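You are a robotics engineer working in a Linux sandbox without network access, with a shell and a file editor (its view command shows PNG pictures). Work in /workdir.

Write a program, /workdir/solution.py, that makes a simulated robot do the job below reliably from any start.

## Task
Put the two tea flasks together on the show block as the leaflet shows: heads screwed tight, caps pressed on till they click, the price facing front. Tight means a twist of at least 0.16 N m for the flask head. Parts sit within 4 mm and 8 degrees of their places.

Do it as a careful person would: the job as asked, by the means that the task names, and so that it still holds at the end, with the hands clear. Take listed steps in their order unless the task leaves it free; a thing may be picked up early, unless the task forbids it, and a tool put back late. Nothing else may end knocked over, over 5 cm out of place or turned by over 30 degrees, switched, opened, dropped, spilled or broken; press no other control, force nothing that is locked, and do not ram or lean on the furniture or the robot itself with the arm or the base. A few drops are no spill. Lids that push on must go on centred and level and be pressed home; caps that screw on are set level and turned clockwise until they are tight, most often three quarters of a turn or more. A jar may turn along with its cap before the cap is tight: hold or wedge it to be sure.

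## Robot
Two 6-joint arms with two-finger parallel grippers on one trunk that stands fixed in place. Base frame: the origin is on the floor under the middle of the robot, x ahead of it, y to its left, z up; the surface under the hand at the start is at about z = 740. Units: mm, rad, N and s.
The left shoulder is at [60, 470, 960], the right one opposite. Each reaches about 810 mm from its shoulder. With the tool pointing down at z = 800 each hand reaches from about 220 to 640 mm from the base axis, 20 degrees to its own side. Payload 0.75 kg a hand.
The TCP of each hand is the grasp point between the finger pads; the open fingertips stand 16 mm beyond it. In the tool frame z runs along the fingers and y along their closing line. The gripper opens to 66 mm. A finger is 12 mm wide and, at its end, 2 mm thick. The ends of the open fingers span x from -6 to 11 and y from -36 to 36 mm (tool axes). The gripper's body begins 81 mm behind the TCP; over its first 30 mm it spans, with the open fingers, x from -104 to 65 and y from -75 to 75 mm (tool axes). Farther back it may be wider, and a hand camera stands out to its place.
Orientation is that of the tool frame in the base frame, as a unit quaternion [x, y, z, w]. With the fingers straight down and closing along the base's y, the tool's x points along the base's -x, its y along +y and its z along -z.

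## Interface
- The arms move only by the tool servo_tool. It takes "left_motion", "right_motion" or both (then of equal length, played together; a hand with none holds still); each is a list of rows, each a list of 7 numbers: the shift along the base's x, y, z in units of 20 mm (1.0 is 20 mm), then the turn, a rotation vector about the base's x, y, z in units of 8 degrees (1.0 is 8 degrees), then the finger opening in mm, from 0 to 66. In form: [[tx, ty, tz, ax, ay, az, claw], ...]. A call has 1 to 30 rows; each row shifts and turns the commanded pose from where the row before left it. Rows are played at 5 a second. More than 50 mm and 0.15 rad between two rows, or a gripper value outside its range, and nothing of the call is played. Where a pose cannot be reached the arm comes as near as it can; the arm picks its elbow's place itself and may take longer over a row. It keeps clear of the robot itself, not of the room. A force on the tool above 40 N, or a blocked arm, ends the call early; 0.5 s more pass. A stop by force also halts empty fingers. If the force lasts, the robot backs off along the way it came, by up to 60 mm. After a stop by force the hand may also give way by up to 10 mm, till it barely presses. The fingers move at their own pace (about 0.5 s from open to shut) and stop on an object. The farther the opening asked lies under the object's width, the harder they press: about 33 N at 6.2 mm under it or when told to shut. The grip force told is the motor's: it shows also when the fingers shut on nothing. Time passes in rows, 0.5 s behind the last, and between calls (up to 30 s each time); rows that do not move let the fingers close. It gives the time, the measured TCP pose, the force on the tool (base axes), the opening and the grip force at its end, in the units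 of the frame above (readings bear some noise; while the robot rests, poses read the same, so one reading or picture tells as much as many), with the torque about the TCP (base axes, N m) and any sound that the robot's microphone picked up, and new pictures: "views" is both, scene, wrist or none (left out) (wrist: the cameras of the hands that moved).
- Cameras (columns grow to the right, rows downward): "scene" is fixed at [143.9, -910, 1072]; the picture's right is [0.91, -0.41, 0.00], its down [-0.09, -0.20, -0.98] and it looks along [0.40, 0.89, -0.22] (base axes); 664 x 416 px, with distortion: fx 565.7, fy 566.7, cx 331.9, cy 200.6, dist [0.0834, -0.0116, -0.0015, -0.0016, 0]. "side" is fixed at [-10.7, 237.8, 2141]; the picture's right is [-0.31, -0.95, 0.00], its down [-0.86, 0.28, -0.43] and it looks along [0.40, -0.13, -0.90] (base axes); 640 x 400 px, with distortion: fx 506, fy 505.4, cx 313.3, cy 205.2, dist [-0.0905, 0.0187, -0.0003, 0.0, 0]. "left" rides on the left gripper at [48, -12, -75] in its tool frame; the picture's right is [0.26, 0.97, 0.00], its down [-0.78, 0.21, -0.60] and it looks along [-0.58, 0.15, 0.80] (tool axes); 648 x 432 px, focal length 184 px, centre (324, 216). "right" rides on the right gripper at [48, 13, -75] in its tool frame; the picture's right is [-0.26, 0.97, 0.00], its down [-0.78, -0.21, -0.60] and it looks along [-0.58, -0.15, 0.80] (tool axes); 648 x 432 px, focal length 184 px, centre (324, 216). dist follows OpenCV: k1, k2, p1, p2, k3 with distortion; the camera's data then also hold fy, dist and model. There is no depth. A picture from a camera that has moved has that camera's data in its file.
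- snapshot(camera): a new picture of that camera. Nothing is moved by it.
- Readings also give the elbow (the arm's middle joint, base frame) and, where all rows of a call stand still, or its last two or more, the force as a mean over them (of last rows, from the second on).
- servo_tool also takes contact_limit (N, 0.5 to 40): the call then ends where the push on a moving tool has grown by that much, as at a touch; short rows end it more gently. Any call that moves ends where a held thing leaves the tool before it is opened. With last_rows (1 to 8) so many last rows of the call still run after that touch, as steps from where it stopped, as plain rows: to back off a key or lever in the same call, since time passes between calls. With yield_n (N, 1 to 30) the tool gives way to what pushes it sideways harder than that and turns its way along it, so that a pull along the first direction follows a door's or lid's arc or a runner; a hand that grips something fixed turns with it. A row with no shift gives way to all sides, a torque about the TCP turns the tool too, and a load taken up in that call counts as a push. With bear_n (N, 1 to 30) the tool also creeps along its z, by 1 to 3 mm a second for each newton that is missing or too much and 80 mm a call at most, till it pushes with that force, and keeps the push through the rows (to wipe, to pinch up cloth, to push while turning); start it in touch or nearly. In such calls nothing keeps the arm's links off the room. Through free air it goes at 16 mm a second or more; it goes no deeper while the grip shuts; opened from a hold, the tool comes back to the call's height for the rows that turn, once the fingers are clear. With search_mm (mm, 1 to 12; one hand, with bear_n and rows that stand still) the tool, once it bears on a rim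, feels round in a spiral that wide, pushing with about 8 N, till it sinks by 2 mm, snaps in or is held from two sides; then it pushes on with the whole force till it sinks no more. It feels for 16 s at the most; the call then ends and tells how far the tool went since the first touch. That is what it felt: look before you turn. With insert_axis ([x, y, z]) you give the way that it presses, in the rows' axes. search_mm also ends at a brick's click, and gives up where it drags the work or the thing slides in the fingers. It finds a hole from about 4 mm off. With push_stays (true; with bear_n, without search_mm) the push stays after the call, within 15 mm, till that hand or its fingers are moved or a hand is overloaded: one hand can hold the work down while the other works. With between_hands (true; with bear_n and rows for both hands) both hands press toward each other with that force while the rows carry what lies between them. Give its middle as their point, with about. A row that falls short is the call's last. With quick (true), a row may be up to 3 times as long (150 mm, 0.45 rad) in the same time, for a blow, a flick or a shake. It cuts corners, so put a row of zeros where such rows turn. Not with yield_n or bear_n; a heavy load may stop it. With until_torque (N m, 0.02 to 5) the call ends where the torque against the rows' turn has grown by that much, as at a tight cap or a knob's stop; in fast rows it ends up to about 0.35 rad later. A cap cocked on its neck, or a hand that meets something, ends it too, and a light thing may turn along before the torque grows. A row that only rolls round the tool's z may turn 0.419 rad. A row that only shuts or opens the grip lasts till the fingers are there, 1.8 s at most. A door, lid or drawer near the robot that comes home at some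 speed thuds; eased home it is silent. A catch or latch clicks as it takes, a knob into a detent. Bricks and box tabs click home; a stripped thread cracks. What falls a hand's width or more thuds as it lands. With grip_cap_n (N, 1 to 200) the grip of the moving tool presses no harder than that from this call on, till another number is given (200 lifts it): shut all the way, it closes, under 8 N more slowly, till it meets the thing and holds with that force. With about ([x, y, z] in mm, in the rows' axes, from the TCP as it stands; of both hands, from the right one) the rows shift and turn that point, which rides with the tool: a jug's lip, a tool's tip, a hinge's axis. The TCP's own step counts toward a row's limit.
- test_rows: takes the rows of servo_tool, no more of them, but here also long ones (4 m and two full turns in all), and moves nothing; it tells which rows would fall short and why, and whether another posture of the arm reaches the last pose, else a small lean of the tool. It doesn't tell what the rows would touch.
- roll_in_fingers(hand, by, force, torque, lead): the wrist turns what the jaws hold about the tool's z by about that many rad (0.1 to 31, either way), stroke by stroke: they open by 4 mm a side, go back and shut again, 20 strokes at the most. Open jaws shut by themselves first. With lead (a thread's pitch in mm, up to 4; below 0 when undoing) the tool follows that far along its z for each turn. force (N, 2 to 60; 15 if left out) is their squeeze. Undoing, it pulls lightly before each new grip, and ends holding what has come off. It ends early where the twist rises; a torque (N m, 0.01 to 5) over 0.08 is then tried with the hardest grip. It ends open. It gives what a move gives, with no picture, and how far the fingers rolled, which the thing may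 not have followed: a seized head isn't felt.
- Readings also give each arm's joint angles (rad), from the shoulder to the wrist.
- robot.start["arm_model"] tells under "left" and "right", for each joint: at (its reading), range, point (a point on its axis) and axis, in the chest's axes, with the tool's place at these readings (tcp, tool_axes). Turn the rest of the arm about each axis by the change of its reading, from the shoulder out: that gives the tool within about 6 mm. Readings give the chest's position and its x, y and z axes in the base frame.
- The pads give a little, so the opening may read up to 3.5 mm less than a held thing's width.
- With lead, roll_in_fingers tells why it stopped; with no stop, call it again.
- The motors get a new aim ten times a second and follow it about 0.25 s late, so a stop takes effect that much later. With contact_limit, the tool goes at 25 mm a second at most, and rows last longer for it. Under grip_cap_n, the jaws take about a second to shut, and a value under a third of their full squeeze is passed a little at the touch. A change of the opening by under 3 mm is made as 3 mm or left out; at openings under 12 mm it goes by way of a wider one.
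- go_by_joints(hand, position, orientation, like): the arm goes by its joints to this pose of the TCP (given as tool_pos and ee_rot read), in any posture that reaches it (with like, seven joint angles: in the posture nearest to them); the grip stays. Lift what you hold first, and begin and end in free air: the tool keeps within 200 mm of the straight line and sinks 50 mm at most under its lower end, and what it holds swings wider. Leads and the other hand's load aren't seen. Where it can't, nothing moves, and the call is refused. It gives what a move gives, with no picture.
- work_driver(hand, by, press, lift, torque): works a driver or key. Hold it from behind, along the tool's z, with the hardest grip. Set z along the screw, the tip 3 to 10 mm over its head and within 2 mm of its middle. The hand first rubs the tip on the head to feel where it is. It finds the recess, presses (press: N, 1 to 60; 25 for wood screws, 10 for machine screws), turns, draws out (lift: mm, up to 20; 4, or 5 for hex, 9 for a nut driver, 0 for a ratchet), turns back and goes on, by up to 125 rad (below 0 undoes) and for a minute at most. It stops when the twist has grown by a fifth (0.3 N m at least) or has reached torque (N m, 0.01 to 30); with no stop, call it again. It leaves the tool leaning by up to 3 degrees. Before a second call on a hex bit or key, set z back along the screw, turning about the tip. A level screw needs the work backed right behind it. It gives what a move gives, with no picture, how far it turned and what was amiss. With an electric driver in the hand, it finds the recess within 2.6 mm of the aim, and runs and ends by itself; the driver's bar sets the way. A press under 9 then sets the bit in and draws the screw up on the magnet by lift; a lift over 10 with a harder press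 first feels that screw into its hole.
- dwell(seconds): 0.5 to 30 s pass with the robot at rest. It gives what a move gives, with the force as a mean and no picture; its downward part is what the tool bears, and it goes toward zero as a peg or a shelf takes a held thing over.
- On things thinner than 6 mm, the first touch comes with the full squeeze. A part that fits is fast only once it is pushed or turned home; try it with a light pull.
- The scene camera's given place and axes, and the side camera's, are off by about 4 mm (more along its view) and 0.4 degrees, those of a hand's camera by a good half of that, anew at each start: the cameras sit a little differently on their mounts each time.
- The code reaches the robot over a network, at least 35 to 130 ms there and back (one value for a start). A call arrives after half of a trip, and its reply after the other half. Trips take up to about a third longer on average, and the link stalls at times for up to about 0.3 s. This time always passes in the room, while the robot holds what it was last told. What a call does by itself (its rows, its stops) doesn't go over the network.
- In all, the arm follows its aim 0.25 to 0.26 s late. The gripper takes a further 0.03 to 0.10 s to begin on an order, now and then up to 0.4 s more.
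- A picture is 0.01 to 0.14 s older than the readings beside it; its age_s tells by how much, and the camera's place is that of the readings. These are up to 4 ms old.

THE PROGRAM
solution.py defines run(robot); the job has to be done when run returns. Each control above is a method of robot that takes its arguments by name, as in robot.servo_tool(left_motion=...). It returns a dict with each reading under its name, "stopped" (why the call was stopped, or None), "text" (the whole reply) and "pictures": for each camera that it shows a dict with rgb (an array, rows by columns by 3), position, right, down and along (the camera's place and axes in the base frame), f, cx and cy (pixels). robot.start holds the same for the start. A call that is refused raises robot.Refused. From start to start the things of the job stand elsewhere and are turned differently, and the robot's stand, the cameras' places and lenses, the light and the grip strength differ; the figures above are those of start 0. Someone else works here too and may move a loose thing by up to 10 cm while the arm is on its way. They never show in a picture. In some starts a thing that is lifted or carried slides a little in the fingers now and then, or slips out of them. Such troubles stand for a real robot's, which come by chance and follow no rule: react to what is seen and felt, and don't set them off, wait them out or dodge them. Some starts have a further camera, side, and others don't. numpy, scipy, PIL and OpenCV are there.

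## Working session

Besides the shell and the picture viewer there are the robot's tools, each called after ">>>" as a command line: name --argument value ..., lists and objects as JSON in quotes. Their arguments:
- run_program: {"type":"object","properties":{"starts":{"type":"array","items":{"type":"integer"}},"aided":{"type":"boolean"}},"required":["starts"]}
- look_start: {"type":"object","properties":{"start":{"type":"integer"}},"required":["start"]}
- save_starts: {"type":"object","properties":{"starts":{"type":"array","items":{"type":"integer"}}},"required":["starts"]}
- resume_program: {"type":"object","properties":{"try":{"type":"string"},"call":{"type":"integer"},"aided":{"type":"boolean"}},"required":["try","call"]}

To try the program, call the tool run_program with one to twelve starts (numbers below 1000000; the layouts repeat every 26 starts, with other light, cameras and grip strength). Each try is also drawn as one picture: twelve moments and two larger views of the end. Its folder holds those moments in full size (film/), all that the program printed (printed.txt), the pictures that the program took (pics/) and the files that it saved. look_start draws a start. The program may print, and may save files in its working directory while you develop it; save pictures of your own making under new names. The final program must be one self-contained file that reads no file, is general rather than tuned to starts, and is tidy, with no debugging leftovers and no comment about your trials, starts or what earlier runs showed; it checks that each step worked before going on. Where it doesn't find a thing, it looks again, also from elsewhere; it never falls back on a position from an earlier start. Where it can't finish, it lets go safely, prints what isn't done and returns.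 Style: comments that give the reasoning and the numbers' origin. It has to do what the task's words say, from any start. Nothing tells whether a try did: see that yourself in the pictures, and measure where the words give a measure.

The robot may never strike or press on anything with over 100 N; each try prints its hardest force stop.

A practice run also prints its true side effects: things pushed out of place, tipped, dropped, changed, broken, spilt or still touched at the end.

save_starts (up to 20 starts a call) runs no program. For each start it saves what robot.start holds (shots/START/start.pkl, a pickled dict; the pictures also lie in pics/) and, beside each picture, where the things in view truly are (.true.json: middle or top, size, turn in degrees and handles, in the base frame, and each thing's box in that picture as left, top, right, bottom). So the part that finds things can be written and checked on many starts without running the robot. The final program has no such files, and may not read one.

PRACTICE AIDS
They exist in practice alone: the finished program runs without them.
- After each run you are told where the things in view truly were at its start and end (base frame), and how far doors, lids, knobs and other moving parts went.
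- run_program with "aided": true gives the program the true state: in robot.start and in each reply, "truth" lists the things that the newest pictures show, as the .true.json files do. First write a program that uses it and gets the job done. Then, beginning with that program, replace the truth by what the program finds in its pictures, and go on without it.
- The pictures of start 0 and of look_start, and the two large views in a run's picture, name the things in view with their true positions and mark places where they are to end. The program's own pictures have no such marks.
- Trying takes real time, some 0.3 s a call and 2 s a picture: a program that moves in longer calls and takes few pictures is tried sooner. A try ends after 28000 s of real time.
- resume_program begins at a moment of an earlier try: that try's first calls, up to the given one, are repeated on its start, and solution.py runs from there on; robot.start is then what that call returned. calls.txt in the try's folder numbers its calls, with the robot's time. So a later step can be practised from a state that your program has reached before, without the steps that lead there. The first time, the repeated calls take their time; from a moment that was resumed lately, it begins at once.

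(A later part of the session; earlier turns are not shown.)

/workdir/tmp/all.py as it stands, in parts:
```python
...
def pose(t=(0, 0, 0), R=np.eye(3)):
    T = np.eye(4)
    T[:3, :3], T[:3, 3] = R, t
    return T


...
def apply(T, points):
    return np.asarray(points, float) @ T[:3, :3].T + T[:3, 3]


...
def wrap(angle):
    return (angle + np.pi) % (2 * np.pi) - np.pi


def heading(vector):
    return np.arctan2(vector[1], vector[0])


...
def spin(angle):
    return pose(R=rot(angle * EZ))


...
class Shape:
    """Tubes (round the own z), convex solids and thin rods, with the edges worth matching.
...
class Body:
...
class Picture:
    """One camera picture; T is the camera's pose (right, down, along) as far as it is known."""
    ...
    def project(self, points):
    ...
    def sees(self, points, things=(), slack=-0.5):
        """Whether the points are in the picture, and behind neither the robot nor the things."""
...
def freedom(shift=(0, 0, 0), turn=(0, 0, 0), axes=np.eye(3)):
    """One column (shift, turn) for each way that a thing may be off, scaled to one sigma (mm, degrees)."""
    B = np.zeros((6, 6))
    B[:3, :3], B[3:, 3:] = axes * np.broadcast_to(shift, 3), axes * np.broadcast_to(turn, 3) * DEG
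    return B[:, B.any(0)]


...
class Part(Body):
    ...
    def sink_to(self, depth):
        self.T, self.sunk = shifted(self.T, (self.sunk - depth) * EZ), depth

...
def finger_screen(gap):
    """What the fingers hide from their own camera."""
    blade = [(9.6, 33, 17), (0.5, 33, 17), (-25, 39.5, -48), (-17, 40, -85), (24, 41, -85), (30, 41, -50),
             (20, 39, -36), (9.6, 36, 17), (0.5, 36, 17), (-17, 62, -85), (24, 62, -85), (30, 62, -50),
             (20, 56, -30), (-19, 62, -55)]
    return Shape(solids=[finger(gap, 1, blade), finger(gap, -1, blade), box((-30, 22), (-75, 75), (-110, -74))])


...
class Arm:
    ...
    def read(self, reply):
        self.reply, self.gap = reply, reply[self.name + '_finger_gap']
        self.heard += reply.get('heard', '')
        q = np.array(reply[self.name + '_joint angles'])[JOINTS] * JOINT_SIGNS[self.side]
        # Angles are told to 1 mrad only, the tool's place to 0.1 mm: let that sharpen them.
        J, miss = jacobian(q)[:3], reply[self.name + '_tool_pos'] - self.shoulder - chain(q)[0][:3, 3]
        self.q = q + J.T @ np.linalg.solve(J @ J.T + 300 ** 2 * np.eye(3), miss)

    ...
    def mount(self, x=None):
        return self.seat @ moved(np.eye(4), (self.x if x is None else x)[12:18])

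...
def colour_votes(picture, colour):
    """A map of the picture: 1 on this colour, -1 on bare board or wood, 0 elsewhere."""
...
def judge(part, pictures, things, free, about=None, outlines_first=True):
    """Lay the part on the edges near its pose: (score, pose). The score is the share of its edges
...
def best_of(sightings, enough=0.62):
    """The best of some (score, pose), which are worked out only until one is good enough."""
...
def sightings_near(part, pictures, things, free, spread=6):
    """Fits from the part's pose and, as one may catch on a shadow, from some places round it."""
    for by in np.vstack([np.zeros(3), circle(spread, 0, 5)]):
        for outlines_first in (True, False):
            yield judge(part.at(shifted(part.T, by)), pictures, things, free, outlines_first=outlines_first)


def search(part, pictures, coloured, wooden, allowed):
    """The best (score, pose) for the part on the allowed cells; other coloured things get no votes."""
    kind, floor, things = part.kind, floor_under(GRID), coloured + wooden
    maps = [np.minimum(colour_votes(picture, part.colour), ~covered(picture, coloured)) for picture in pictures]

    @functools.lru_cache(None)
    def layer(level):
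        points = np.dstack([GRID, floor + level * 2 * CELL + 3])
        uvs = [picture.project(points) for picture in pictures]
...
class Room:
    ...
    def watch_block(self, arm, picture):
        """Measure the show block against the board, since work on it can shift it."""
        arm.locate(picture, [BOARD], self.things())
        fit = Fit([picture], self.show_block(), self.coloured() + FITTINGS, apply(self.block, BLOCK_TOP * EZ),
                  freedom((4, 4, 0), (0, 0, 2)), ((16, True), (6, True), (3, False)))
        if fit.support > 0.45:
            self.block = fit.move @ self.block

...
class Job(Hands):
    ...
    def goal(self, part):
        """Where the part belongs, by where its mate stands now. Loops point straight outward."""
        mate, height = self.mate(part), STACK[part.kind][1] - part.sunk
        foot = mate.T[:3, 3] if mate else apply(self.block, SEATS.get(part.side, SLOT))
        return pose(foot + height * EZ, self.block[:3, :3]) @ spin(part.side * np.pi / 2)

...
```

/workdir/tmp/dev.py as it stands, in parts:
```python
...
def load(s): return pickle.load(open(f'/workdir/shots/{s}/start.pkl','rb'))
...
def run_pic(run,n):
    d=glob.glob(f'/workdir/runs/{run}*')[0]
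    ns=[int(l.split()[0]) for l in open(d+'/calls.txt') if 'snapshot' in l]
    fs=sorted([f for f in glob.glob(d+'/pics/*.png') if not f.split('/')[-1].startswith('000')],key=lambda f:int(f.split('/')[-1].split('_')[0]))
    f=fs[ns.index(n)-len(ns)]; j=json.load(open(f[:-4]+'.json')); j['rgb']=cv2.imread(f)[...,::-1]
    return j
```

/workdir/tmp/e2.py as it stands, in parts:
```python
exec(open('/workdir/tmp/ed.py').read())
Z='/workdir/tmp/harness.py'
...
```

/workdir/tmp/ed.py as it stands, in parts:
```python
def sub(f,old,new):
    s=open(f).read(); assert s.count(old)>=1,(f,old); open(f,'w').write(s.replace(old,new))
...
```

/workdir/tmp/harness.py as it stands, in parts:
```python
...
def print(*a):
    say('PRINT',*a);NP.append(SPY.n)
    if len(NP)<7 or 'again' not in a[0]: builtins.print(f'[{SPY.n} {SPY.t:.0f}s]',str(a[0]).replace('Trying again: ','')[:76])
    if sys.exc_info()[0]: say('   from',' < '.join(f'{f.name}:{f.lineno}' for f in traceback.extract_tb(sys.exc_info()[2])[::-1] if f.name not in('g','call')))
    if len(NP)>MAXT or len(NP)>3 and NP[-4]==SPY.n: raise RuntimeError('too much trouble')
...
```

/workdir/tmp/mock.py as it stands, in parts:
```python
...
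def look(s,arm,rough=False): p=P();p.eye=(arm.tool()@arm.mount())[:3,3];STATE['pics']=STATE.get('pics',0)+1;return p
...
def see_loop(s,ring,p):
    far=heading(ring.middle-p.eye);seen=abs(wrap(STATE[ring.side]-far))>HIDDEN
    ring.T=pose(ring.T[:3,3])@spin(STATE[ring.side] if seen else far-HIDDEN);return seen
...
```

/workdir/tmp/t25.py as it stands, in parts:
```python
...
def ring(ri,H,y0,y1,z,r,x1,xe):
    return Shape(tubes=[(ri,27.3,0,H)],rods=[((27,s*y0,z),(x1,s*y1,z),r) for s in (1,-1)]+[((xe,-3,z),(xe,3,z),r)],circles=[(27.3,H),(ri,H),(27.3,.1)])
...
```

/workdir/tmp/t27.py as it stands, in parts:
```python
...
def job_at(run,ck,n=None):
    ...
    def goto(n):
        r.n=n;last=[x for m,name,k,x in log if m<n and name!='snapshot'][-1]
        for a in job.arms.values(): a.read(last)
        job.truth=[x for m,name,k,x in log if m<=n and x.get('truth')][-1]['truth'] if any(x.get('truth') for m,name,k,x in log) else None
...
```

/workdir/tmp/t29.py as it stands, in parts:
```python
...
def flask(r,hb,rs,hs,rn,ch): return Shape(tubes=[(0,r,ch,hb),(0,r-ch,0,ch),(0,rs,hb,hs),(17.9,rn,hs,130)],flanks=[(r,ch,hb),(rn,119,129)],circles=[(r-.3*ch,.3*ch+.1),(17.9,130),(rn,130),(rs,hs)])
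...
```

```bash
cd /workdir; cat tmp/harness.py; cat tmp/t27.py; cat tmp/t40.py; cat tmp/t38.py; cat tmp/ed.py; nproc; free -g
```

```text
# dev harness: loads the sources, logs fits as pictures
import glob,pickle,time,sys,json,os,traceback,builtins
for _f in sorted(glob.glob('/workdir/src/[a-z]_*.py')): exec(compile(open(_f).read(),_f,'exec'))
np.set_printoptions(precision=1,suppress=True,linewidth=170)
NAMES={'flask boot':BOOT,'tea flask':FLASK,'carry ring':RING,'tea strainer':STRAINER,'flask head':HEAD,'spout cap':CAP,'price sign':SIGN}
class Spy:
    def __init__(s,robot,n=0): s.r=robot;s.start=robot.start;s.Refused=robot.Refused;s.n=n;s.log=[];s.truth=robot.start.get('truth');s.t=0;s.pics=0
    def __getattr__(s,name):
        def call(**k):
            r=getattr(s.r,name)(**k);s.n+=1;s.t=r.get('time_s',s.t);s.pics+=name=='snapshot'
            if r.get('truth'): s.truth=r['truth']
            s.log.append((s.n,name,k,{a:b for a,b in r.items() if a not in('pictures','text')}))
            odd=[(a,b) for a,b in r.items() if a not in s.start and 'allow a turn' not in a and 'mean force' not in a and 'stopped in' not in a and a not in('truth','taken','stops so far')]
            if odd or r['stopped']: say('   !',name,r['stopped'],odd)
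            return r
        return call
SPY=None;KIT=None;FITS={};BEST=(0,None)
LOG=open('dev.txt','w',buffering=1)
def say(*a): builtins.print(f'[{SPY.n} {SPY.t:.0f}s]',*a,file=LOG)
NP=[]
def print(*a):
    say('PRINT',*a);NP.append(SPY.n)
    if len(NP)<7 or 'again' not in a[0]: builtins.print(f'[{SPY.n} {SPY.t:.0f}s]',str(a[0]).replace('Trying again: ','')[:76])
    if sys.exc_info()[0]: say('   from',' < '.join(f'{f.name}:{f.lineno}' for f in traceback.extract_tb(sys.exc_info()[2])[::-1] if f.name not in('g','call')))
    if len(NP)>MAXT or len(NP)>3 and NP[-4]==SPY.n: raise RuntimeError('too much trouble')
MAXT=12
def overlay(tag,pad=25):
    if BEST[1] is None or id(BEST[1]) not in FITS: return
    fit=FITS[id(BEST[1])][0];e=fit.edges[0];p=e.picture
    if not len(e.uv): return
    uv=p.project(apply(fit.move@inv(fit.placed),e.points))
    lo=np.maximum(uv.min(0)-pad,0).astype(int);hi=np.minimum(uv.max(0)+pad,p.size).astype(int);sc=min(4,420/max(hi-lo))
    im=p.rgb[lo[1]:hi[1],lo[0]:hi[0],::-1];im=np.clip(255*(im/max(np.percentile(im,98),60)*.85)**.7,0,255).astype(np.uint8)
    im=cv2.resize(im,None,fx=sc,fy=sc,interpolation=cv2.INTER_CUBIC)
    for (u,v),k in zip((uv-lo+.5)*sc,fit.supports[0]): cv2.circle(im,(int(u),int(v)),1,(255,0,255) if k>.3 else (0,0,255),-1)
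    im=im[::-1,::-1].copy();cv2.putText(im,f'{SPY.n} {tag} {BEST[0]:.2f}',(3,14),0,.45,(0,255,255))
    os.makedirs('fits',exist_ok=True);cv2.imwrite(f'fits/{SPY.n:04d}_{len(os.listdir("fits")):03d}.jpg',im)
_init=Fit.__init__
def _fi(s,pictures,bodies,others,about,free,stages=((6,False),(3,False)),start=None):
    global LAST
    _E=Edges.__init__;seen=[]
    def E(e,p,b,*a,**k): seen.append(b[0].T);_E(e,p,b,*a,**k)
    Edges.__init__=E
    try: _init(s,pictures,bodies,others,about,free,stages,start)
    finally: Edges.__init__=_E
    s.placed=seen[-1]@np.linalg.inv(bodies[0].T);LAST=s
Fit.__init__=_fi
_judge=judge;NJ=0
def judge(*a,**k):
    global NJ
    r=_judge(*a,**k);FITS[id(r[1])]=(LAST,r[1]);NJ+=1;return r
_best=best_of
def best_of(*a,**k):
    global BEST
    BEST=_best(*a,**k);return BEST
def true_of(part):
    if part is None or part.T is None: return ''
    c=apply(part.T,part.kind.height/2*EZ+(10.5*EX if part.kind is RING else 0))
    o=[(np.array(t['centre'])-KIT,t) for t in SPY.truth or [] if NAMES.get(t['name']) is part.kind]
    if not o: return f'at {c}'
    p,t=min(o,key=lambda x:np.linalg.norm(x[0]-c))
    return f"e-t {c-p} tilt {lean(part.T)/DEG:.0f}/{t['tilt']}"+(f" yaw {heading(part.T[:3,0])/DEG:.0f}/{t['yaw']:.0f}" if not part.kind.round else '')+f" z{t['foot_top_z'][0]:.0f}"
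def watch(cls,name,after=None,before=None):
    f=getattr(cls,name)
    def g(s,*a,**k):
        global NJ
        if before: before(s,*a,**k)
        n=SPY.n;r='raised';j=NJ
        try: r=f(s,*a,**k);return r
        finally:
            if after: after(s,r,(SPY.n-n,NJ-j),*a,**k)
    setattr(cls,name,g)
def sc(n): return f'{BEST[0]:.2f}/{n[1]}'
def _cl(s,r,n,part,*a,**k): overlay(part.name);say(' rest',part.name,r,sc(n),true_of(part))
def _se(s,r,n,part,*a,**k): overlay('seated');say(' seated',part.name,r,sc(n),BEST[1] is not None and (BEST[1][:3,3]-s.goal(part)[:3,3],round(lean(BEST[1])/DEG,1)),stack(part.side))
def _ch(s,r,n,arm,*a,**k): s.things();overlay('held');say(' held',r or '',sc(n),f'gap {arm.gap} pad',apply(inv(arm.in_hand),PAD),true_of(arm.held))
def _st(s,r,n,T,point=PAD,*a,**k): n[0] and say('  settle',n[0],apply(T,point)-apply(s.tool(),point),twist(T,s.tool())[3:]/DEG)
def _sl(s,r,n,ring,*a): overlay('loop');say(' loop',r,sc(n),true_of(ring))
def _sk(s,r,n,arm,part,stance,angle,press): say(f' stroke {angle/DEG:.0f} press {press} ->',r if r=='raised' else f'{r/DEG:.0f}',f'sunk {part.sunk:.1f}','F',round(max([np.linalg.norm(x[3][arm.name+'_contact_force']) for x in SPY.log[-n[0]:] if x[1]!='snapshot'] or [0])),stack(part.side))
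def _ds(s,r,n,head,*a): overlay('depth');say(' depth',r,sc(n),f'sunk {head.sunk:.1f}',stack(head.side))
def _in(s,r,n,arm,point): r!='raised' and say(' inspect',arm.name,r.eye-point,f'{r.support:.2f}')
def _ts(s,r,n,*a): say(' stance',r if r=='raised' else (np.array(r[:3])/DEG,r[3][0]*10))
def _pl(s,r,n,arm,part,goal): r and r!='raised' and say(' plan',arm.name,part.name,'to',goal[:3,3],f'cost {r[0]:.1f} tilt {np.arccos(-r[1][2,2])/DEG:.0f} world tilt {np.arccos(-(r[2]@r[1])[2,2])/DEG:.0f} az {heading((r[2]@r[1])[:3,1])/DEG-90:.0f}',r[3]*10)
def _sp(s,r,n,part,*a): say(' spot',part.name,r,sc(n),true_of(part))
def _lk(s,r,n,arm,*a,**k):
    FITS.clear()
    if r!='raised' and (r.support<.5 or np.abs(arm.x[18:21]).max()>1.3): say("  look",f"{r.support:.2f}",arm.x[18:21])
def _adv(s,part): checkpoint(s);say('==',part.name,'placed' if part.placed else '',[a.name for a in s.arms.values() if a.held],'pics',SPY.pics)
watch(Room,'confirm',_cl);watch(Hands,'check_held',_ch);watch(Arm,'settle',_st);watch(Job,'seated',_se);watch(Job,'see_loop',_sl)
watch(Job,'depth_seen',_ds);watch(Room,'inspect',_in);watch(Job,'review',before=lambda s:(checkpoint(s),say('== review')));watch(Job,'stroke',_sk);watch(Job,'turning_stance',_ts);watch(Hands,'plan',_pl);watch(Room,'spot',_sp);watch(Room,'look',_lk);watch(Job,'advance',before=_adv)
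watch(Room,'watch_block',lambda s,r,n,arm,p:say(' block',f'{LAST.support:.2f}',apply(s.block,(0,0,0)),heading(s.block[:3,0])/DEG,[(np.array(t['centre'])-KIT,t['yaw']) for t in SPY.truth or [] if t['name']=='show block']))
def checkpoint(job):
    st=dict(n=SPY.n,KIT=KIT,parts={p.name:{a:b for a,b in vars(p).items() if a not in('kind','shape')} for p in job.parts.values()},platform=job.platform.T,block=job.block,leaflet=job.leaflet.T,
      arms={k:{a:(b.name if isinstance(b,Part) else b) for a,b in vars(m).items() if a not in('robot','reply')} for k,m in job.arms.items()})
    os.makedirs('ck',exist_ok=True);pickle.dump(st,open(f'ck/{SPY.n}.pkl','wb'))
def restore(robot,run,n):
    global SPY,KIT
    st=pickle.load(open(glob.glob(f'/workdir/runs/{run}*/ck/{n}.pkl')[0],'rb'));SPY=Spy(robot,st['n']);KIT=st['KIT'];job=Job(SPY,np.eye(4));by={p.name:p for p in job.parts.values()}
    for n,d in st['parts'].items(): vars(by[n]).update(d)
    job.platform.T=st['platform'];job.block=st['block'];job.leaflet=Body(easel(3),st.get('leaflet',pose()))
    for k,d in st['arms'].items(): vars(job.arms[k]).update(d);job.arms[k].held=by.get(d['held'])
    job.survey=lambda:None
    return job
REAL_RUN=run
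def whole(robot):
    global SPY,KIT
    SPY=Spy(robot)
    sg=[t for t in robot.start.get('truth',[]) if t['name']=='price sign']
    KIT=np.array([sg[0]['centre'][0]+147.5,sg[0]['centre'][1],0]) if sg else np.zeros(3)
    REAL_RUN(SPY)
def guarded(f):
    def run(robot):
        try: f(robot);say('DONE',stack(1),'|',stack(-1))
        except Exception: traceback.print_exc(file=LOG);builtins.print(traceback.format_exc()[-400:])
        say('CPU',time.process_time());pickle.dump(SPY.log,open('log.pkl','wb'))
    return run
def stack(side):
    o=[]
    for t in SPY.truth or []:
        k=NAMES.get(t['name']);c=np.array(t['centre'])-KIT;s=SEATS.get(side,SLOT)
        if k and np.hypot(c[0]-s[0],c[1]-s[1])<25: o.append((c[2],f"{k.name.split()[-1][:2]}({c[0]-s[0]:.0f},{c[1]-s[1]:.0f} z{t['foot_top_z'][0]:.0f} y{t['yaw']:.0f} t{t['tilt']})"))
    return ' '.join(s for _,s in sorted(o))
# offline replay of a look: run, checkpoint, snapshot call
exec(open('/workdir/tmp/dev.py').read())
def job_at(run,ck,n=None):
    d=glob.glob(f'/workdir/runs/{run}*')[0]
    st=pickle.load(open(f'{d}/ck/{ck}.pkl','rb'));log=pickle.load(open(d+'/log.pkl','rb'))
    class R:
        Refused=KeyError
        start=load(0)
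        def snapshot(s,camera): return {'pictures':{camera:run_pic(run,s.n)}}
    r=R();job=Job(r,np.eye(4));by={p.name:p for p in job.parts.values()}
    for nm,dd in st['parts'].items(): vars(by[nm]).update(dd)
    job.platform.T=st['platform'];job.block=st['block']
    for k,dd in st['arms'].items(): vars(job.arms[k]).update(dd);job.arms[k].held=by.get(dd['held'])
    def goto(n):
        r.n=n;last=[x for m,name,k,x in log if m<n and name!='snapshot'][-1]
        for a in job.arms.values(): a.read(last)
        job.truth=[x for m,name,k,x in log if m<=n and x.get('truth')][-1]['truth'] if any(x.get('truth') for m,name,k,x in log) else None
    job.goto=goto;job.KIT=st['KIT']
    if n: goto(n)
    return job
if __name__=='__main__' and sys.argv[0].endswith('t27.py'):
    job=job_at('022_start26',64,66);arm=job.arms[-1]
    print(np.sqrt(np.diag(arm.P))/Arm.DOUBT, arm.x/Arm.DOUBT)
    x,P=arm.x.copy(),arm.P.copy();ims=[]
    for stages in (((6,True),(3,False)),((14,True),(6,True),(3,False)),((20,True),(8,True),(3,False)),((12,False),(6,False),(3,False))):
        arm.x,arm.P=x.copy(),P.copy()
        p=arm.snapshot();arm.x[18:],arm.P[18:],arm.P[:,18:]=0,0,0;arm.P[18:,18:]=np.diag(arm.DOUBT[18:]**2)
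        t0=arm.tool()
        f=arm.learn(p,lambda x:arm.tool(p.q,x)@arm.mount(x),[BOARD]+job.show_block(),job.coloured()+FITTINGS,stages)
        print(stages,f.support,f.count,f.a,twist(arm.tool(),t0)*[1,1,1,57,57,57],np.sqrt(np.diag(f.covariance)))
        ims.append(show(p,[BOARD]+job.show_block(),job.coloured()+FITTINGS))
    grid(ims,2)
exec(open('/workdir/tmp/t27.py').read().split("if __name__")[0])
ims=[]
for run,ck,side,ns in (('028_start61',153,-1,(156,160)),('028_start59',181,-1,(184,186))):
    job=job_at(run,ck);p=job.parts[RING,side];arm=job.arms[side]
    for n in ns:
        job.goto(n);pic=job.look(arm);ims.append(show(pic,[p],job.things(p),sc=1.5,about=p.middle,w=130))
        v=colour_votes(pic,'yellow');pic.rgb=np.dstack([v*100+110]*3);ims.append(show(pic,sc=1.5,about=p.middle,w=130,gain=1))
grid(ims,4)
exec(open('/workdir/tmp/t27.py').read().split("if __name__")[0])
for run,ck,side in (('028_start60',199,1),('028_start62',269,-1)):
    job=job_at(run,ck);d=glob.glob(f'/workdir/runs/{run}*')[0];job.leaflet=Body(easel(3),pickle.load(open(f'{d}/ck/{ck}.pkl','rb'))['leaflet'])
    part=job.parts[STRAINER,side];arm=job.arms[side];print(run,arm.x[:6]/DEG,arm.base()[:3,3])
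    for h in (15,8):
      for tilt in range(115,150,5):
        G=grasp(h,0,tilt*DEG);o=[]
        for cost,T,q in job.stances(arm,part,part.T,G,False)[:2]:
            there,tool=part.at(T),arm.tool(q);opening=opening_for(there,tool)
            ways=[arm.line(end,25,q) for end in (clear_of(there,tool),shifted(tool,(STACK[part.kind][2]+25)*EZ))]
            hand=apply(tool,np.vstack([finger_skin(round(opening)),PALM_SKIN]))
            o.append(f"c{cost:.1f} reach {np.linalg.norm(chain(q)[2][3]):.0f} q2 {q[1]:.2f} ways {[int(w is not None) for w in ways]} room {job.clearance(arm,[q],opening,but=[part],cap=10):.1f} palm z {apply(tool,PALM_SKIN)[:,2].min():.0f} tip z {apply(tool,finger_skin(round(opening)))[:,2].min():.0f}")
        print(h,tilt,*o,sep=' | ')
def sub(f,old,new):
    s=open(f).read(); assert s.count(old)>=1,(f,old); open(f,'w').write(s.replace(old,new))
def between(f,a,b,new):
    s=open(f).read(); i=s.index(a); j=s.index(b,i) if b else len(s); open(f,'w').write(s[:i]+new+s[j:])
A,B,C,D,E,F,G,H=['/workdir/src/'+n+'.py' for n in('a_geom','b_vision','c_kit','d_arm','e_find','f_room','g_hands','h_job')]
2
               total        used        free      shared  buff/cache   available
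Mem:               3           0           3           0           0           3
Swap:              0           0           0
```

```bash
cd /workdir; cat tmp/t36.py; cat tmp/dev.py; cat tmp/mock.py; cat tmp/t30.py; ls runs | tail -15; du -sh runs; df -h /workdir | tail -1
```

```text
exec(open('/workdir/tmp/t27.py').read().split("if __name__")[0])
import re
for s in sys.argv[1:]:
    run=f'028_start{s}';d=f'/workdir/runs/{run}';L=open(d+'/dev.txt').read().split('\n');log=pickle.load(open(d+'/log.pkl','rb'))
    heads=[(int(m[1]),m[2]) for l in L if (m:=re.match(r'\[(\d+) .*== (\w+) head placed',l))]
    cks=sorted(int(f.split('/')[-1][:-4]) for f in glob.glob(d+'/ck/*.pkl'))
    insp={int(m[1]) for l in L if (m:=re.match(r'\[(\d+) .*inspect',l))}
    for ck,name in heads[:2]:
        job=job_at(run,ck);side=1 if name=='left' else -1;arm=job.arms[side];head=job.parts[HEAD,side];top=head.T[2,3]+head.sunk
        end=min([c for c in cks if c>ck]+[10**6]);o=[]
        for n,what,k,x in log:
            if ck<n<=end and what=='snapshot' and k['camera']==name:
                job.goto(n);p=job.look(arm)
                if n in insp: job.watch_block(arm,p)
                sc,T=best_of(sightings_near(head,[p],job.things(head),freedom((2,2,2),(.3,.3,0)),3),.6)
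                if n not in insp: head.T=levelled(T,T[2,3])
                tz=[t['foot_top_z'][0] for t in job.truth if t['name']=='flask head' and abs(t['centre'][1]-job.KIT[1]-60*side)<20]
                o.append(('I' if n in insp else '')+f'{top-T[2,3]:.1f}'+(f'/{888-tz[0]:.0f}' if tz else ''))
        print(s,name,*o)
import glob,pickle,time,sys,json
for _f in sorted(glob.glob('/workdir/src/[a-z]_*.py')): exec(compile(open(_f).read(),_f,'exec'))
np.set_printoptions(precision=2,suppress=True,linewidth=170)
def load(s): return pickle.load(open(f'/workdir/shots/{s}/start.pkl','rb'))
def truth(s):
    th={}
    for f in glob.glob(f'/workdir/shots/{s}/pics/*.true.json'):
        for t in json.load(open(f))['things']: th[(t['name'],tuple(t['centre']))]=t
    return list(th.values())
def show(pic,bodies=(),others=(),sc=1,crop=None,rot180=None,text='',gain=None,about=None,w=80):
    im=pic.rgb[...,::-1]; gain=gain or 200/np.percentile(im,97)
    im=cv2.resize(np.clip(255*(im*gain/255)**.8,0,255).astype(np.uint8),None,fx=sc,fy=sc,interpolation=cv2.INTER_CUBIC)
    if len(bodies):
        e=Edges(pic,bodies,others,3); s=e.support()
        for (u,v),k in zip(e.uv,s): cv2.circle(im,(int((u+.5)*sc),int((v+.5)*sc)),1 if sc>1.9 else 0,(255,0,255) if k>.3 else (0,0,255),-1)
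    if about is not None:
        u,v=pic.project(np.array(about,float)).clip(w,pic.size-w).astype(int); crop=(u-w,v-w,u+w,v+w)
    if crop: im=im[int(crop[1]*sc):int(crop[3]*sc),int(crop[0]*sc):int(crop[2]*sc)]
    if rot180 is None: rot180=pic.dist is None
    im=(im[::-1,::-1] if rot180 else im).copy()
    cv2.putText(im,str(text),(3,14),0,.45,(0,255,255)); return im
def grid(ims,cols,f='/workdir/tmp/m.png'):
    H=max(i.shape[0] for i in ims);W=max(i.shape[1] for i in ims)
    m=np.zeros((H*((len(ims)+cols-1)//cols),W*cols,3),np.uint8)
    for k,i in enumerate(ims): m[k//cols*H:k//cols*H+i.shape[0],k%cols*W:k%cols*W+i.shape[1]]=i
    cv2.imwrite(f,m)
def toolpose(r,h): return pose(r[h+'_tool_pos'],Rotation.from_quat(r[h+'_ee_rot']).as_matrix())
def run_pic(run,n):
    d=glob.glob(f'/workdir/runs/{run}*')[0]
    ns=[int(l.split()[0]) for l in open(d+'/calls.txt') if 'snapshot' in l]
    fs=sorted([f for f in glob.glob(d+'/pics/*.png') if not f.split('/')[-1].startswith('000')],key=lambda f:int(f.split('/')[-1].split('_')[0]))
    f=fs[ns.index(n)-len(ns)]; j=json.load(open(f[:-4]+'.json')); j['rgb']=cv2.imread(f)[...,::-1]
    return j
# dry run with ideal arms and blind trust in place of vision
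exec(open('/workdir/tmp/t30.py').read().split("if sys.argv")[0])
import time
ROWS=[0];STATE={}
def play(s,path,push=(0,0,0),free=True):
    s.q=path[-1];ROWS[0]+=len(path)+2.5
    if np.linalg.norm(push)>20: s.heard='snap'
def grip(s,opening,force=None): s.opening=opening;s.gap=opening or 58;ROWS[0]+=6
Arm.play=play;Arm.grip=grip;Arm.jump=lambda s,q:play(s,[q])
class P: pass
def look(s,arm,rough=False): p=P();p.eye=(arm.tool()@arm.mount())[:3,3];STATE['pics']=STATE.get('pics',0)+1;return p
Room.look=look;Room.confirm=lambda s,p,pic:True;Hands.check_held=lambda s,a,p:None;Room.watch_block=lambda s,a,p:None
def seated(s,part,picture,needed=0):
    part.placed,part.finished=True,part.kind not in(RING,HEAD,CAP)
    if part.kind is RING: STATE[part.side]=heading(part.T[:3,0])
    return True
Job.seated=seated;Job.depth_seen=lambda s,h,p:h.sunk
def see_loop(s,ring,p):
    far=heading(ring.middle-p.eye);seen=abs(wrap(STATE[ring.side]-far))>HIDDEN
    ring.T=pose(ring.T[:3,3])@spin(STATE[ring.side] if seen else far-HIDDEN);return seen
Job.see_loop=see_loop
_s=Job.stroke
def stroke(s,arm,part,stance,angle,press):
    r=_s(s,arm,part,stance,angle,press);STATE['strokes']=STATE.get('strokes',0)+1
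    if not press or part.sunk>4.3: STATE[part.side]-=r
    return r
Job.stroke=stroke
for s in map(int,sys.argv[1:]):
    job=layout(s);ROWS[0]=0;STATE.clear();t=time.time()
    job.work();print(s,'robot s',ROWS[0]/5,STATE['pics'],'pics',STATE['strokes'],'strokes','cpu',round(time.time()-t));job.let_go()
exec(open('/workdir/tmp/sv.py').read())
class R:
    Refused=KeyError
def layout(s):
    pics,th,K=survey(s); R.start=load(s%26); job=Job(R,pose(K))
    for a in job.arms.values(): a.q=job.viewpoint(a,*VIEWS[0]); a.gap=66
    for k,side,c,t in th:
        p=job.parts[k,side]
        if t['tilt']>45:
            sc,p.T=search(p,[x for x in pics if x.side==side and not x.__setattr__('other_arm',x.other) and not x.__setattr__('board',board_colour(x,[]))],[job.leaflet],[],np.linalg.norm(GRID-c[:2],axis=2)<30)
        else:
            T=restings(k,c[:2]-(10.5*(k is RING),0),pose()); p.T=min(T,key=lambda T:abs(lean(T)/DEG-t['tilt']))
    job.K=K
    fit = max((Fit(pics, [LEAFLET], [], LEAFLET.shape.bounds[0] * [1, 0, 1], freedom((6, 15, 0), (0, 0, 1)),((10, True), (4, True)), (0, start, 0)) for start in (0, -1.3, 1.3)), key=lambda f: f.support);job.leaflet=Body(easel(3),fit.move);print('leaflet',round(fit.support,2),apply(fit.move,(161,0,746)))
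    return job
def upto(job,part):
    for p in job.parts.values():
        if p is part: return
        p.T=job.goal(p);p.placed=True
def explain(job,p):
    arm=job.arms[p.side];goal=job.goal(p)
    print('K',job.K,p.name,'middle',p.middle,'axis',p.T[:3,2],'dist',np.linalg.norm(p.middle[:2]-arm.base()[:2,3]),'dir',heading(p.middle-arm.base()[:3,3])/DEG,'goal dist',np.linalg.norm(goal[:2,3]-arm.base()[:2,3]))
    for G in grasps(p):
        o=[]
        for T,setting in((p.T,False),(goal,True)):
            st=job.stances(arm,p,T,G,setting);b=job.best_stance(arm,p,st)
            o.append((len(st),round(st[0][0],1) if st else None,b and round(b[0],1)))
        print(round(np.arccos(-G[2,2])/DEG),*[' '.join(map(str,x)) for x in o],sep=' | ')
if sys.argv[0].endswith('t30.py'):
    job=layout(41);explain(job,job.parts[BOOT,1])
    for s in (34,36,48,47,50):
        job=layout(s)
        for p in job.parts.values():
            if lean(p.T)>1: a=job.arms[p.side];print(s,job.K,p.name,p.middle,p.T[:3,2],'dist',np.linalg.norm(p.middle[:2]-a.base()[:2,3]).round(),'dir',(heading(p.middle-a.base()[:3,3])/DEG).round(),'axis az',(heading(p.T[:3,2])/DEG).round())
027_start27
027_start36
027_start41
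028_start52
028_start53
028_start54
028_start55
028_start56
028_start57
028_start58
028_start59
028_start60
028_start61
028_start62
028_start63
2.1G	runs
/dev/vda        252G  3.6G   78G   5% /
```

```bash
cd /workdir; cat > tmp/t41.py <<'EOF'
# collect loop-measurement cases from the 028 runs
exec(open('/workdir/tmp/t27.py').read().split("if __name__")[0])
import re
cases=[]
for s in (52,54,55,56,57,58,59,62,53,63,61):
    run=f'028_start{s}';d=f'/workdir/runs/{run}';L=open(d+'/dev.txt').read().split('\n')
    if not os.path.exists(d+'/log.pkl'): continue
    cks=sorted(int(f.split('/')[-1][:-4]) for f in glob.glob(d+'/ck/*.pkl'))
    for k,l in enumerate(L):
        m=re.match(r'\[(\d+) .*  loop (\w+)',l)
        if not m: continue
        n=int(m[1]);name=[re.match(r'.*inspect (\w+)',x)[1] for x in L[:k] if 'inspect' in x][-1];side=1 if name=='left' else -1
        ck=max(c for c in cks if c<n);job=job_at(run,ck);arm=job.arms[side];job.goto(n)
        p=job.look(arm);job.watch_block(arm,p);ring=job.parts[RING,side];head=job.parts[HEAD,side]
        if head.placed: head.sink_to(4.5)
        tr=[t for t in job.truth if t['name']=='carry ring' and abs(t['centre'][1]-job.KIT[1]-60*side)<35 and t['centre'][2]>870]
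        if not tr: continue
        for a in job.arms.values(): a.robot=None;a.reply=None
        job.goto=None
        os.makedirs('/workdir/tmp/loops',exist_ok=True)
        st=dict(run=run,ck=ck,n=n,side=side,T=p.T,board=p.board,q=p.q,gap=arm.gap,mount=arm.mount(),block=job.block,yaw=tr[0]['yaw'],line=l,parts={x.name:(x.T,x.placed) for x in job.parts.values()})
        cases.append(st)
pickle.dump(cases,open('/workdir/tmp/loops/cases.pkl','wb'));print(len(cases))
EOF
sed -i '1i import os' tmp/t41.py; time python3 tmp/t41.py
```

```text
109
real	0m21.580s
user	0m19.367s
sys	0m0.481s
```

```bash
cd /workdir; cat > tmp/e1.py <<'EOF'
exec(open('/workdir/tmp/ed.py').read())
sub(E,'''def search(part, pictures, coloured, wooden, allowed):''','''def loop_sighting(T, pictures, things):
    """(score, pose) by the loop of a ring at T. Its circles fit however it is spun, so they cannot tell that."""
    poses = [T @ spin(a * DEG) for a in range(0, 360, 4)]
    points, votes = np.vstack([apply(spun, LOOP.inside[:40]) for spun in poses]), 0
    for picture in pictures:
        yellow = picture.at(colour_votes(picture, 'yellow'), picture.project(points)) > 0.3
        votes += (np.where(yellow, 1, -0.5) * picture.sees(points, things)).reshape(len(poses), -1).sum(1)
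    things, free = things + [Body(Shape(tubes=RING.shape.tubes), T)], freedom(0.7, (0, 0, 4), T[:3, :3])
    return best_of(judge(Part(LOOP, 0, 'yellow', poses[k]), pictures, things, free, T[:3, 3])
                   for k in np.argsort(-votes)[:4] if votes[k] > 8)


def search(part, pictures, coloured, wooden, allowed):''')
EOF
python3 tmp/e1.py; cat > tmp/t42.py <<'EOF'
exec(open('/workdir/tmp/t27.py').read().split("if __name__")[0])
cases=pickle.load(open('/workdir/tmp/loops/cases.pkl','rb'));out=[];ims=[]
def setup(c):
    job=job_at(c['run'],c['ck']);job.block=c['block']
    for p in job.parts.values(): p.T,p.placed=c['parts'][p.name]
    p=Picture(run_pic(c['run'],c['n']));p.T=c['T'];p.board=c['board'];p.screens=[Body(finger_screen(c['gap']),inv(c['mount']))]
    return job,p
def err(T,c): return wrap(heading(T[:3,0])-c['yaw']*DEG)/DEG if T is not None else np.nan
if sys.argv[0].endswith('t42.py'):
  for c in cases:
    job,p=setup(c);side=c['side'];ring,head,flask=(job.parts[k,side] for k in (RING,HEAD,FLASK));o=[]
    seen=job.see_loop(ring,p);o.append(err(ring.T,c) if seen else np.nan)
    f0=flask.T[:2,3].copy()
    top=head if head.placed else flask
    sc,T=best_of(sightings_near(top,[p],job.things(top,ring),freedom((2,2,1),(.3,.3,0)),3),.6)
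    if sc>.35:
        for x in job.parts.values():
            if x.placed and x.side==side and x.kind is not BOOT: x.T=pose(np.r_[T[:2,3],x.T[2,3]],x.T[:3,:3])
    foot=pose(job.goal(ring)[:3,3])
    s1,T1=loop_sighting(foot,[p],job.things(ring));o.append(err(T1,c) if s1>.35 else np.nan)
    if s1>.35:
        for sh in (.7,1.5):
            s2,T2=judge(ring.at(T1),[p],job.things(ring),freedom((sh,sh,.7),(0,0,4)),T1[:3,3],False);o.append(err(T2,c))
        o.append(wrap(heading(apply(T1,(40,0,3))-foot[:3,3])-c['yaw']*DEG)/DEG)
    else: o+=[np.nan]*3
    out.append(o)
    print(c['run'][-2:],c['n'],side,top.kind.name,f'{sc:.2f}',flask.T[:2,3]-f0,f'{s1:.2f} rel {wrap(c["yaw"]*DEG-heading(p.eye-foot[:3,3]))/DEG:.0f} d {np.linalg.norm(p.eye-foot[:3,3]):.0f}',np.round(o,1))
  out=np.array(out);print(np.sqrt(np.nanmean(out**2,0)),np.nanmax(np.abs(out),0),np.isnan(out).sum(0))
EOF
time python3 tmp/t42.py
```

```text
52 328 1 head 0.74 [-0.78 -0.29] 0.51 rel -76 d 189 [3.9 2.5 0.6 0.5 2.6]
52 347 1 head 0.73 [-0.46 -0.07] 0.00 rel 176 d 189 [nan nan nan nan nan]
52 366 1 head 0.75 [-0.42 -0.3 ] 0.51 rel 54 d 188 [-1.2 -0.3 -0.1 -0.8 -0.7]
52 385 1 head 0.78 [ 0.6 -0.5] 0.56 rel 10 d 191 [ 0.1 -0.1  0.8  0.9 -0.5]
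52 395 1 head 0.76 [ 0.22 -0.34] 0.59 rel -50 d 187 [0.7 0.4 0.6 0.7 0.4]
52 521 -1 head 0.72 [-2.71 -3.45] 0.51 rel 39 d 192 [ nan -0.3 -0.1 -0.1 -0.3]
52 548 -1 head 0.74 [-1.6  -3.52] 0.54 rel -9 d 193 [ 2.2 -0.8 -0.5 -0.4 -0.9]
52 583 -1 head 0.72 [-2.57 -4.16] 0.54 rel 48 d 192 [-2.1  0.8  0.   0.   0.7]
52 597 -1 head 0.74 [-0.37 -2.67] 0.61 rel 55 d 193 [1.3 2.  0.3 0.  1.7]
52 607 -1 head 0.75 [-0.07 -2.42] 0.60 rel 52 d 192 [1.5 2.3 0.2 0.1 2.1]
52 754 1 head 0.72 [ 0.06 -0.06] 0.58 rel -50 d 191 [-3.  -2.9 -0.8 -0.7 -2.7]
52 757 -1 head 0.67 [ 2.84 -6.37] 0.53 rel 49 d 193 [nan 1.1 0.2 0.2 0.9]
52 774 -1 head 0.66 [ 1.7  -6.65] 0.53 rel -23 d 193 [10.9 -0.6 -0.2 -0.2 -0.3]
52 809 -1 head 0.69 [ 0.72 -3.1 ] 0.42 rel 45 d 193 [ 2.7  0.9 -0.4  0.1  0.8]
52 821 -1 head 0.72 [ 1.7  -3.22] 0.54 rel 51 d 194 [ 3.  -0.2 -0.2 -0.3  0. ]
52 824 1 head 0.74 [ 0.33 -1.53] 0.61 rel -50 d 186 [-2.4 -2.2 -0.6 -0.5 -2.5]
52 827 -1 head 0.70 [ 1.69 -2.42] 0.51 rel 51 d 195 [ 3.1  1.5 -0.3 -0.2  1.1]
54 190 -1 flask 0.55 [0.86 0.59] 0.52 rel 53 d 192 [ 0.5 -1.8  0.1  0.2 -1.8]
54 339 1 head 0.71 [ 0.27 -1.86] 0.42 rel -75 d 189 [nan 0.6 0.5 1.4 0.6]
54 359 1 head 0.73 [ 1.78 -1.67] 0.00 rel 168 d 191 [nan nan nan nan nan]
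54 378 1 head 0.74 [ 1.57 -2.82] 0.50 rel 52 d 190 [ 0.8 -3.6 -4.1 -3.9 -3.6]
54 397 1 head 0.74 [ 1.61 -2.42] 0.46 rel 5 d 190 [ nan -2.1 -0.1  0.8 -1.9]
54 407 1 head 0.70 [1.38 0.47] 0.56 rel -53 d 188 [-2.2 -0.2  0.2  1.3 -0.1]
54 537 -1 head 0.66 [-1.33 -0.62] 0.48 rel 23 d 190 [-2.1 -0.8 -1.3 -1.3 -1.2]
54 556 -1 head 0.66 [-0.26 -0.92] 0.54 rel -19 d 190 [ 0.8 -0.6  0.4  0.6 -0.9]
54 590 -1 head 0.68 [-1.14  0.09] 0.49 rel 57 d 192 [0.1 1.5 0.2 0.3 1.5]
54 744 1 head 0.67 [0.18 1.06] 0.56 rel -53 d 188 [-1.9 -1.6 -0.6  0.3 -1.6]
54 747 -1 head 0.61 [ 0.24 -5.69] 0.54 rel 60 d 191 [ 1.7  2.3 -0.1 -0.3  2.1]
55 177 1 flask 0.64 [ 0.3  -0.52] 0.51 rel -51 d 245 [2.1 1.9 0.2 0.2 2.1]
55 378 1 head 0.76 [0.02 0.14] 0.51 rel -72 d 243 [1.7 0.9 1.  1.4 1.2]
55 400 1 head 0.74 [0.56 0.18] 0.00 rel 171 d 243 [nan nan nan nan nan]
55 420 1 head 0.74 [ 0.67 -0.07] 0.54 rel 53 d 244 [-0.3 -1.2 -1.1 -1.4 -0.9]
55 440 1 head 0.76 [-0.21  1.35] 0.52 rel 7 d 242 [-1.6 -0.2 -1.3 -1.9 -0.3]
55 451 1 head 0.75 [0.01 0.91] 0.47 rel -49 d 243 [ 0.6  0.7  0.1 -0.1  1. ]
55 543 -1 head 0.66 [0.46 0.43] 0.50 rel 29 d 191 [-0.1 -0.4 -0.5 -0.5 -0.8]
55 562 -1 head 0.68 [-0.74  1.45] 0.45 rel -6 d 192 [-2.5  0.2 -0.1 -0.2 -0.1]
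55 594 -1 head 0.68 [-3.11  0.33] 0.56 rel 58 d 190 [-4.9 -0.2 -1.1 -1.1 -0.3]
55 701 1 head 0.69 [-0.82  2.6 ] 0.42 rel -49 d 241 [1.3 0.4 0.9 0.7 0.3]
55 704 -1 head 0.69 [-3.65  2.66] 0.59 rel 59 d 189 [-4.7  0.3 -1.1 -1.2  0.3]
55 720 -1 head 0.64 [-1.14  1.88] 0.45 rel -11 d 190 [-5.3 -2.  -0.6 -0.3 -1.7]
55 754 -1 head 0.68 [-3.29  1.24] 0.59 rel 58 d 191 [-4.2  0.8 -0.6 -0.6  0.6]
55 757 1 head 0.72 [-0.55  2.4 ] 0.49 rel -49 d 242 [0.4 1.2 0.5 0.4 0.9]
55 760 -1 head 0.66 [-3.78  1.69] 0.60 rel 59 d 189 [-4.7  0.9 -0.4 -0.4  0.7]
56 175 1 flask 0.66 [ 0.39 -0.33] 0.56 rel -44 d 192 [2.  1.7 0.5 0.5 2.1]
56 186 1 flask 0.65 [ 1.07 -0.94] 0.56 rel -50 d 196 [ 0.8  3.5 -0.3 -0.3  3.3]
56 380 1 head 0.71 [-1.44  1.11] 0.52 rel -71 d 193 [10.7  7.8  8.3  8.4  8.2]
56 400 1 head 0.74 [-1.79  1.68] 0.47 rel -107 d 192 [ 3.3  1.  -1.1 -1.1  0.9]
56 452 1 head 0.75 [-1.72  1.18] 0.58 rel -51 d 191 [ 2.3 -1.2  0.1  0.3 -1. ]
56 546 -1 head 0.71 [-0.46 -1.19] 0.53 rel 25 d 190 [ 0.4 -0.5 -1.2 -1.1 -0.5]
56 567 -1 head 0.72 [0.5  1.06] 0.46 rel -10 d 192 [-2.5 -1.2  0.4  0.5 -1.2]
56 598 -1 head 0.71 [-1.99 -0.81] 0.50 rel 62 d 189 [-3.  -0.5 -0.6 -0.6 -0.3]
56 609 -1 head 0.72 [0.29 0.48] 0.48 rel 60 d 190 [ 0.5 -0.  -1.2 -1.2 -0.2]
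56 620 -1 head 0.72 [-0.03  1.38] 0.48 rel 54 d 192 [ 0.3  0.5 -0.3 -0.3  0.3]
56 751 1 head 0.69 [-1.46  4.36] 0.53 rel -51 d 239 [ 2.3 -0.1  0.1  0.7 -0. ]
56 754 -1 head 0.72 [-0.27  2.91] 0.49 rel 55 d 194 [-0.7  0.3 -0.9 -0.8 -0. ]
57 354 1 head 0.76 [ 1.87 -1.92] 0.56 rel -66 d 241 [-5.6 -1.7 -0.1  0.7 -1.4]
57 395 1 head 0.77 [1.92 0.56] 0.55 rel 12 d 239 [-3.6 -1.5  0.5  0.8 -1.3]
57 416 1 head 0.76 [3.46 0.02] 0.49 rel -31 d 239 [-6.5 -0.6 -0.7 -0.5 -0.9]
57 464 1 head 0.76 [4.05 0.29] 0.55 rel -18 d 240 [-6.5  0.3  1.1  1.5 -0.1]
57 519 1 head 0.78 [ 4.04 -0.8 ] 0.51 rel -32 d 241 [-6.6  0.5  2.5  3.9  0.5]
57 824 1 head 0.77 [ 4.27 -2.73] 0.00 rel -160 d 243 [nan nan nan nan nan]
58 329 1 head 0.77 [-1.66 -1.41] 0.61 rel -74 d 192 [2.6 0.6 0.3 0.4 0.9]
58 348 1 head 0.77 [-0.44 -1.1 ] 0.00 rel 171 d 196 [nan nan nan nan nan]
58 367 1 head 0.71 [-1.1  -1.27] 0.50 rel 52 d 194 [ 1.6 -1.  -0.5 -0.3 -0.7]
58 387 1 head 0.74 [-0.74 -1.07] 0.57 rel 8 d 196 [ 1.2 -0.2 -1.6 -2.1 -0.5]
58 405 1 head 0.71 [-1.12 -0.97] 0.58 rel -57 d 196 [1.1 0.1 0.1 0.2 0.1]
58 513 -1 head 0.78 [ 2.35 -0.37] 0.56 rel 36 d 240 [ 3.6 -0.2 -1.  -1.8  0.1]
58 551 -1 head 0.78 [1.92 0.19] 0.00 rel 171 d 242 [nan nan nan nan nan]
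58 595 -1 head 0.78 [1.77 0.21] 0.53 rel -103 d 242 [-3.5 -0.7 -0.1 -0.1 -0.8]
58 645 -1 head 0.78 [1.96 0.3 ] 0.47 rel -59 d 241 [-0.6 -0.4 -0.9 -0.8 -0.5]
58 692 -1 head 0.76 [ 4.57 -0.83] 0.48 rel -50 d 243 [1.  0.2 0.  0.  0.1]
59 181 1 flask 0.61 [ 0.76 -0.37] 0.53 rel -51 d 248 [-2.6 -1.7 -1.1 -1.  -1.4]
59 379 1 head 0.78 [-1.89 -1.4 ] 0.46 rel -69 d 193 [5.7 1.5 0.6 0.7 1.8]
59 399 1 head 0.75 [-1.2   0.76] 0.36 rel -115 d 192 [nan 2.8 1.3 1.3 2.8]
59 419 1 head 0.75 [-1.31  0.54] 0.32 rel 125 d 192 [nan nan nan nan nan]
59 439 1 head 0.77 [-2.72 -0.68] 0.56 rel 8 d 192 [4.8 1.1 1.2 1.5 1.1]
59 458 1 head 0.73 [-1.03  0.92] 0.38 rel -40 d 192 [10.3 -0.3 -0.3  0.5 -0.2]
59 468 1 head 0.75 [-1.5   1.25] 0.41 rel -53 d 191 [4.1 2.3 0.7 0.8 2.1]
59 558 -1 head 0.71 [-1.62 -2.28] 0.53 rel 31 d 188 [-1.  -0.9 -1.1 -1.1 -1. ]
59 578 -1 head 0.73 [-0.76 -0.74] 0.49 rel -7 d 190 [1.8 1.3 0.5 0.5 1.5]
59 611 -1 head 0.71 [-3.71 -2.32] 0.57 rel 56 d 185 [-5.1 -0.1 -1.1 -1.2  0.2]
59 622 -1 head 0.72 [-2.62 -0.06] 0.53 rel 61 d 189 [-4.3 -0.3 -1.3 -1.3 -0.6]
59 759 1 head 0.75 [-3.99  3.38] 0.43 rel -53 d 190 [15.1 -0.2 -0.5 -0.4 -0.1]
59 762 -1 head 0.71 [-3.64  1.85] 0.51 rel 61 d 190 [-5.5  0.2 -1.1 -1.2 -0.1]
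59 774 1 head 0.74 [-3.08  2.52] 0.39 rel -66 d 190 [6.1 2.  1.6 1.7 1.9]
59 784 1 head 0.73 [-2.96  2.38] 0.44 rel -56 d 191 [3.4 0.7 0.2 0.1 0.4]
59 786 1 head 0.76 [-2.5  2.1] 0.47 rel -56 d 192 [3.5 0.7 0.4 0.3 0.8]
59 789 -1 head 0.70 [-3.68  1.03] 0.51 rel 61 d 191 [-5.5  0.3 -1.2 -1.2  0.1]
59 800 1 head 0.72 [-2.79  2.29] 0.47 rel -50 d 190 [14.4  0.7  1.   1.6  0.9]
59 810 1 head 0.67 [-2.84  2.47] 0.35 rel -64 d 191 [4.2 nan nan nan nan]
59 820 1 head 0.73 [-2.44  2.  ] 0.43 rel -55 d 192 [4.1 0.4 0.7 0.7 0.4]
59 822 1 head 0.71 [-2.69  2.29] 0.43 rel -55 d 191 [4.5 0.3 0.9 0.8 0.4]
59 825 -1 head 0.71 [-3.38  0.87] 0.54 rel 62 d 190 [-5.2  0.2 -1.3 -1.2 -0.1]
62 200 1 flask 0.69 [0.17 0.06] 0.49 rel -49 d 192 [3.9 4.2 0.1 0.1 4.2]
62 210 1 flask 0.68 [0.05 0.11] 0.51 rel -51 d 191 [ 2.6  2.7 -0.1 -0.   2.8]
62 555 1 head 0.79 [-0.84  0.45] 0.54 rel -79 d 190 [1.6 0.4 0.5 0.6 0.5]
62 583 1 head 0.76 [-2.66  1.58] 0.00 rel 168 d 188 [nan nan nan nan nan]
62 604 1 head 0.75 [-1.83  1.07] 0.57 rel 48 d 190 [ 0.6  0.8 -0.4 -0.4  1.2]
62 623 1 head 0.75 [-1.79  1.07] 0.54 rel 3 d 190 [-0.4 -1.1 -0.5 -0.3 -1.3]
62 635 1 head 0.77 [-0.95  0.37] 0.57 rel -48 d 191 [4.  2.1 0.7 0.7 1.9]
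62 646 1 head 0.77 [-1.08  0.35] 0.56 rel -53 d 190 [3.  1.6 1.1 1.  1.3]
62 744 -1 head 0.69 [-1.81 -2.57] 0.51 rel -1 d 186 [ 0.3 -0.5  0.5  0.5 -0.8]
62 764 -1 head 0.70 [ 0.26 -1.45] 0.49 rel -43 d 188 [ 2.4 -0.6  1.3  1.3 -0.3]
62 797 -1 head 0.71 [-1.68 -3.3 ] 0.53 rel 53 d 185 [-2.5 -0.3 -0.2 -0.1 -0.3]
62 808 -1 head 0.71 [-0.46 -1.33] 0.55 rel 57 d 186 [-1.  -0.6 -0.5 -0.4 -0.6]
62 930 1 head 0.74 [-2.77  2.32] 0.53 rel -53 d 188 [3.5 0.3 0.8 0.4 0.2]
62 933 -1 head 0.68 [-1.    0.79] 0.53 rel 57 d 187 [-1.2  0.1 -0.5 -0.4 -0.1]
53 161 1 flask 0.67 [ 0.3  -0.08] 0.48 rel -61 d 195 [2.3 2.8 0.8 0.8 2.7]
53 171 1 flask 0.68 [ 0.61 -0.34] 0.52 rel -52 d 194 [1.8 1.8 0.8 0.8 1.9]
[4.16 1.56 1.2  1.3  1.56] [15.05  7.8   8.27  8.35  8.16] [13  9  9  9  9]
real	0m41.089s
user	0m37.839s
sys	0m0.945s
```

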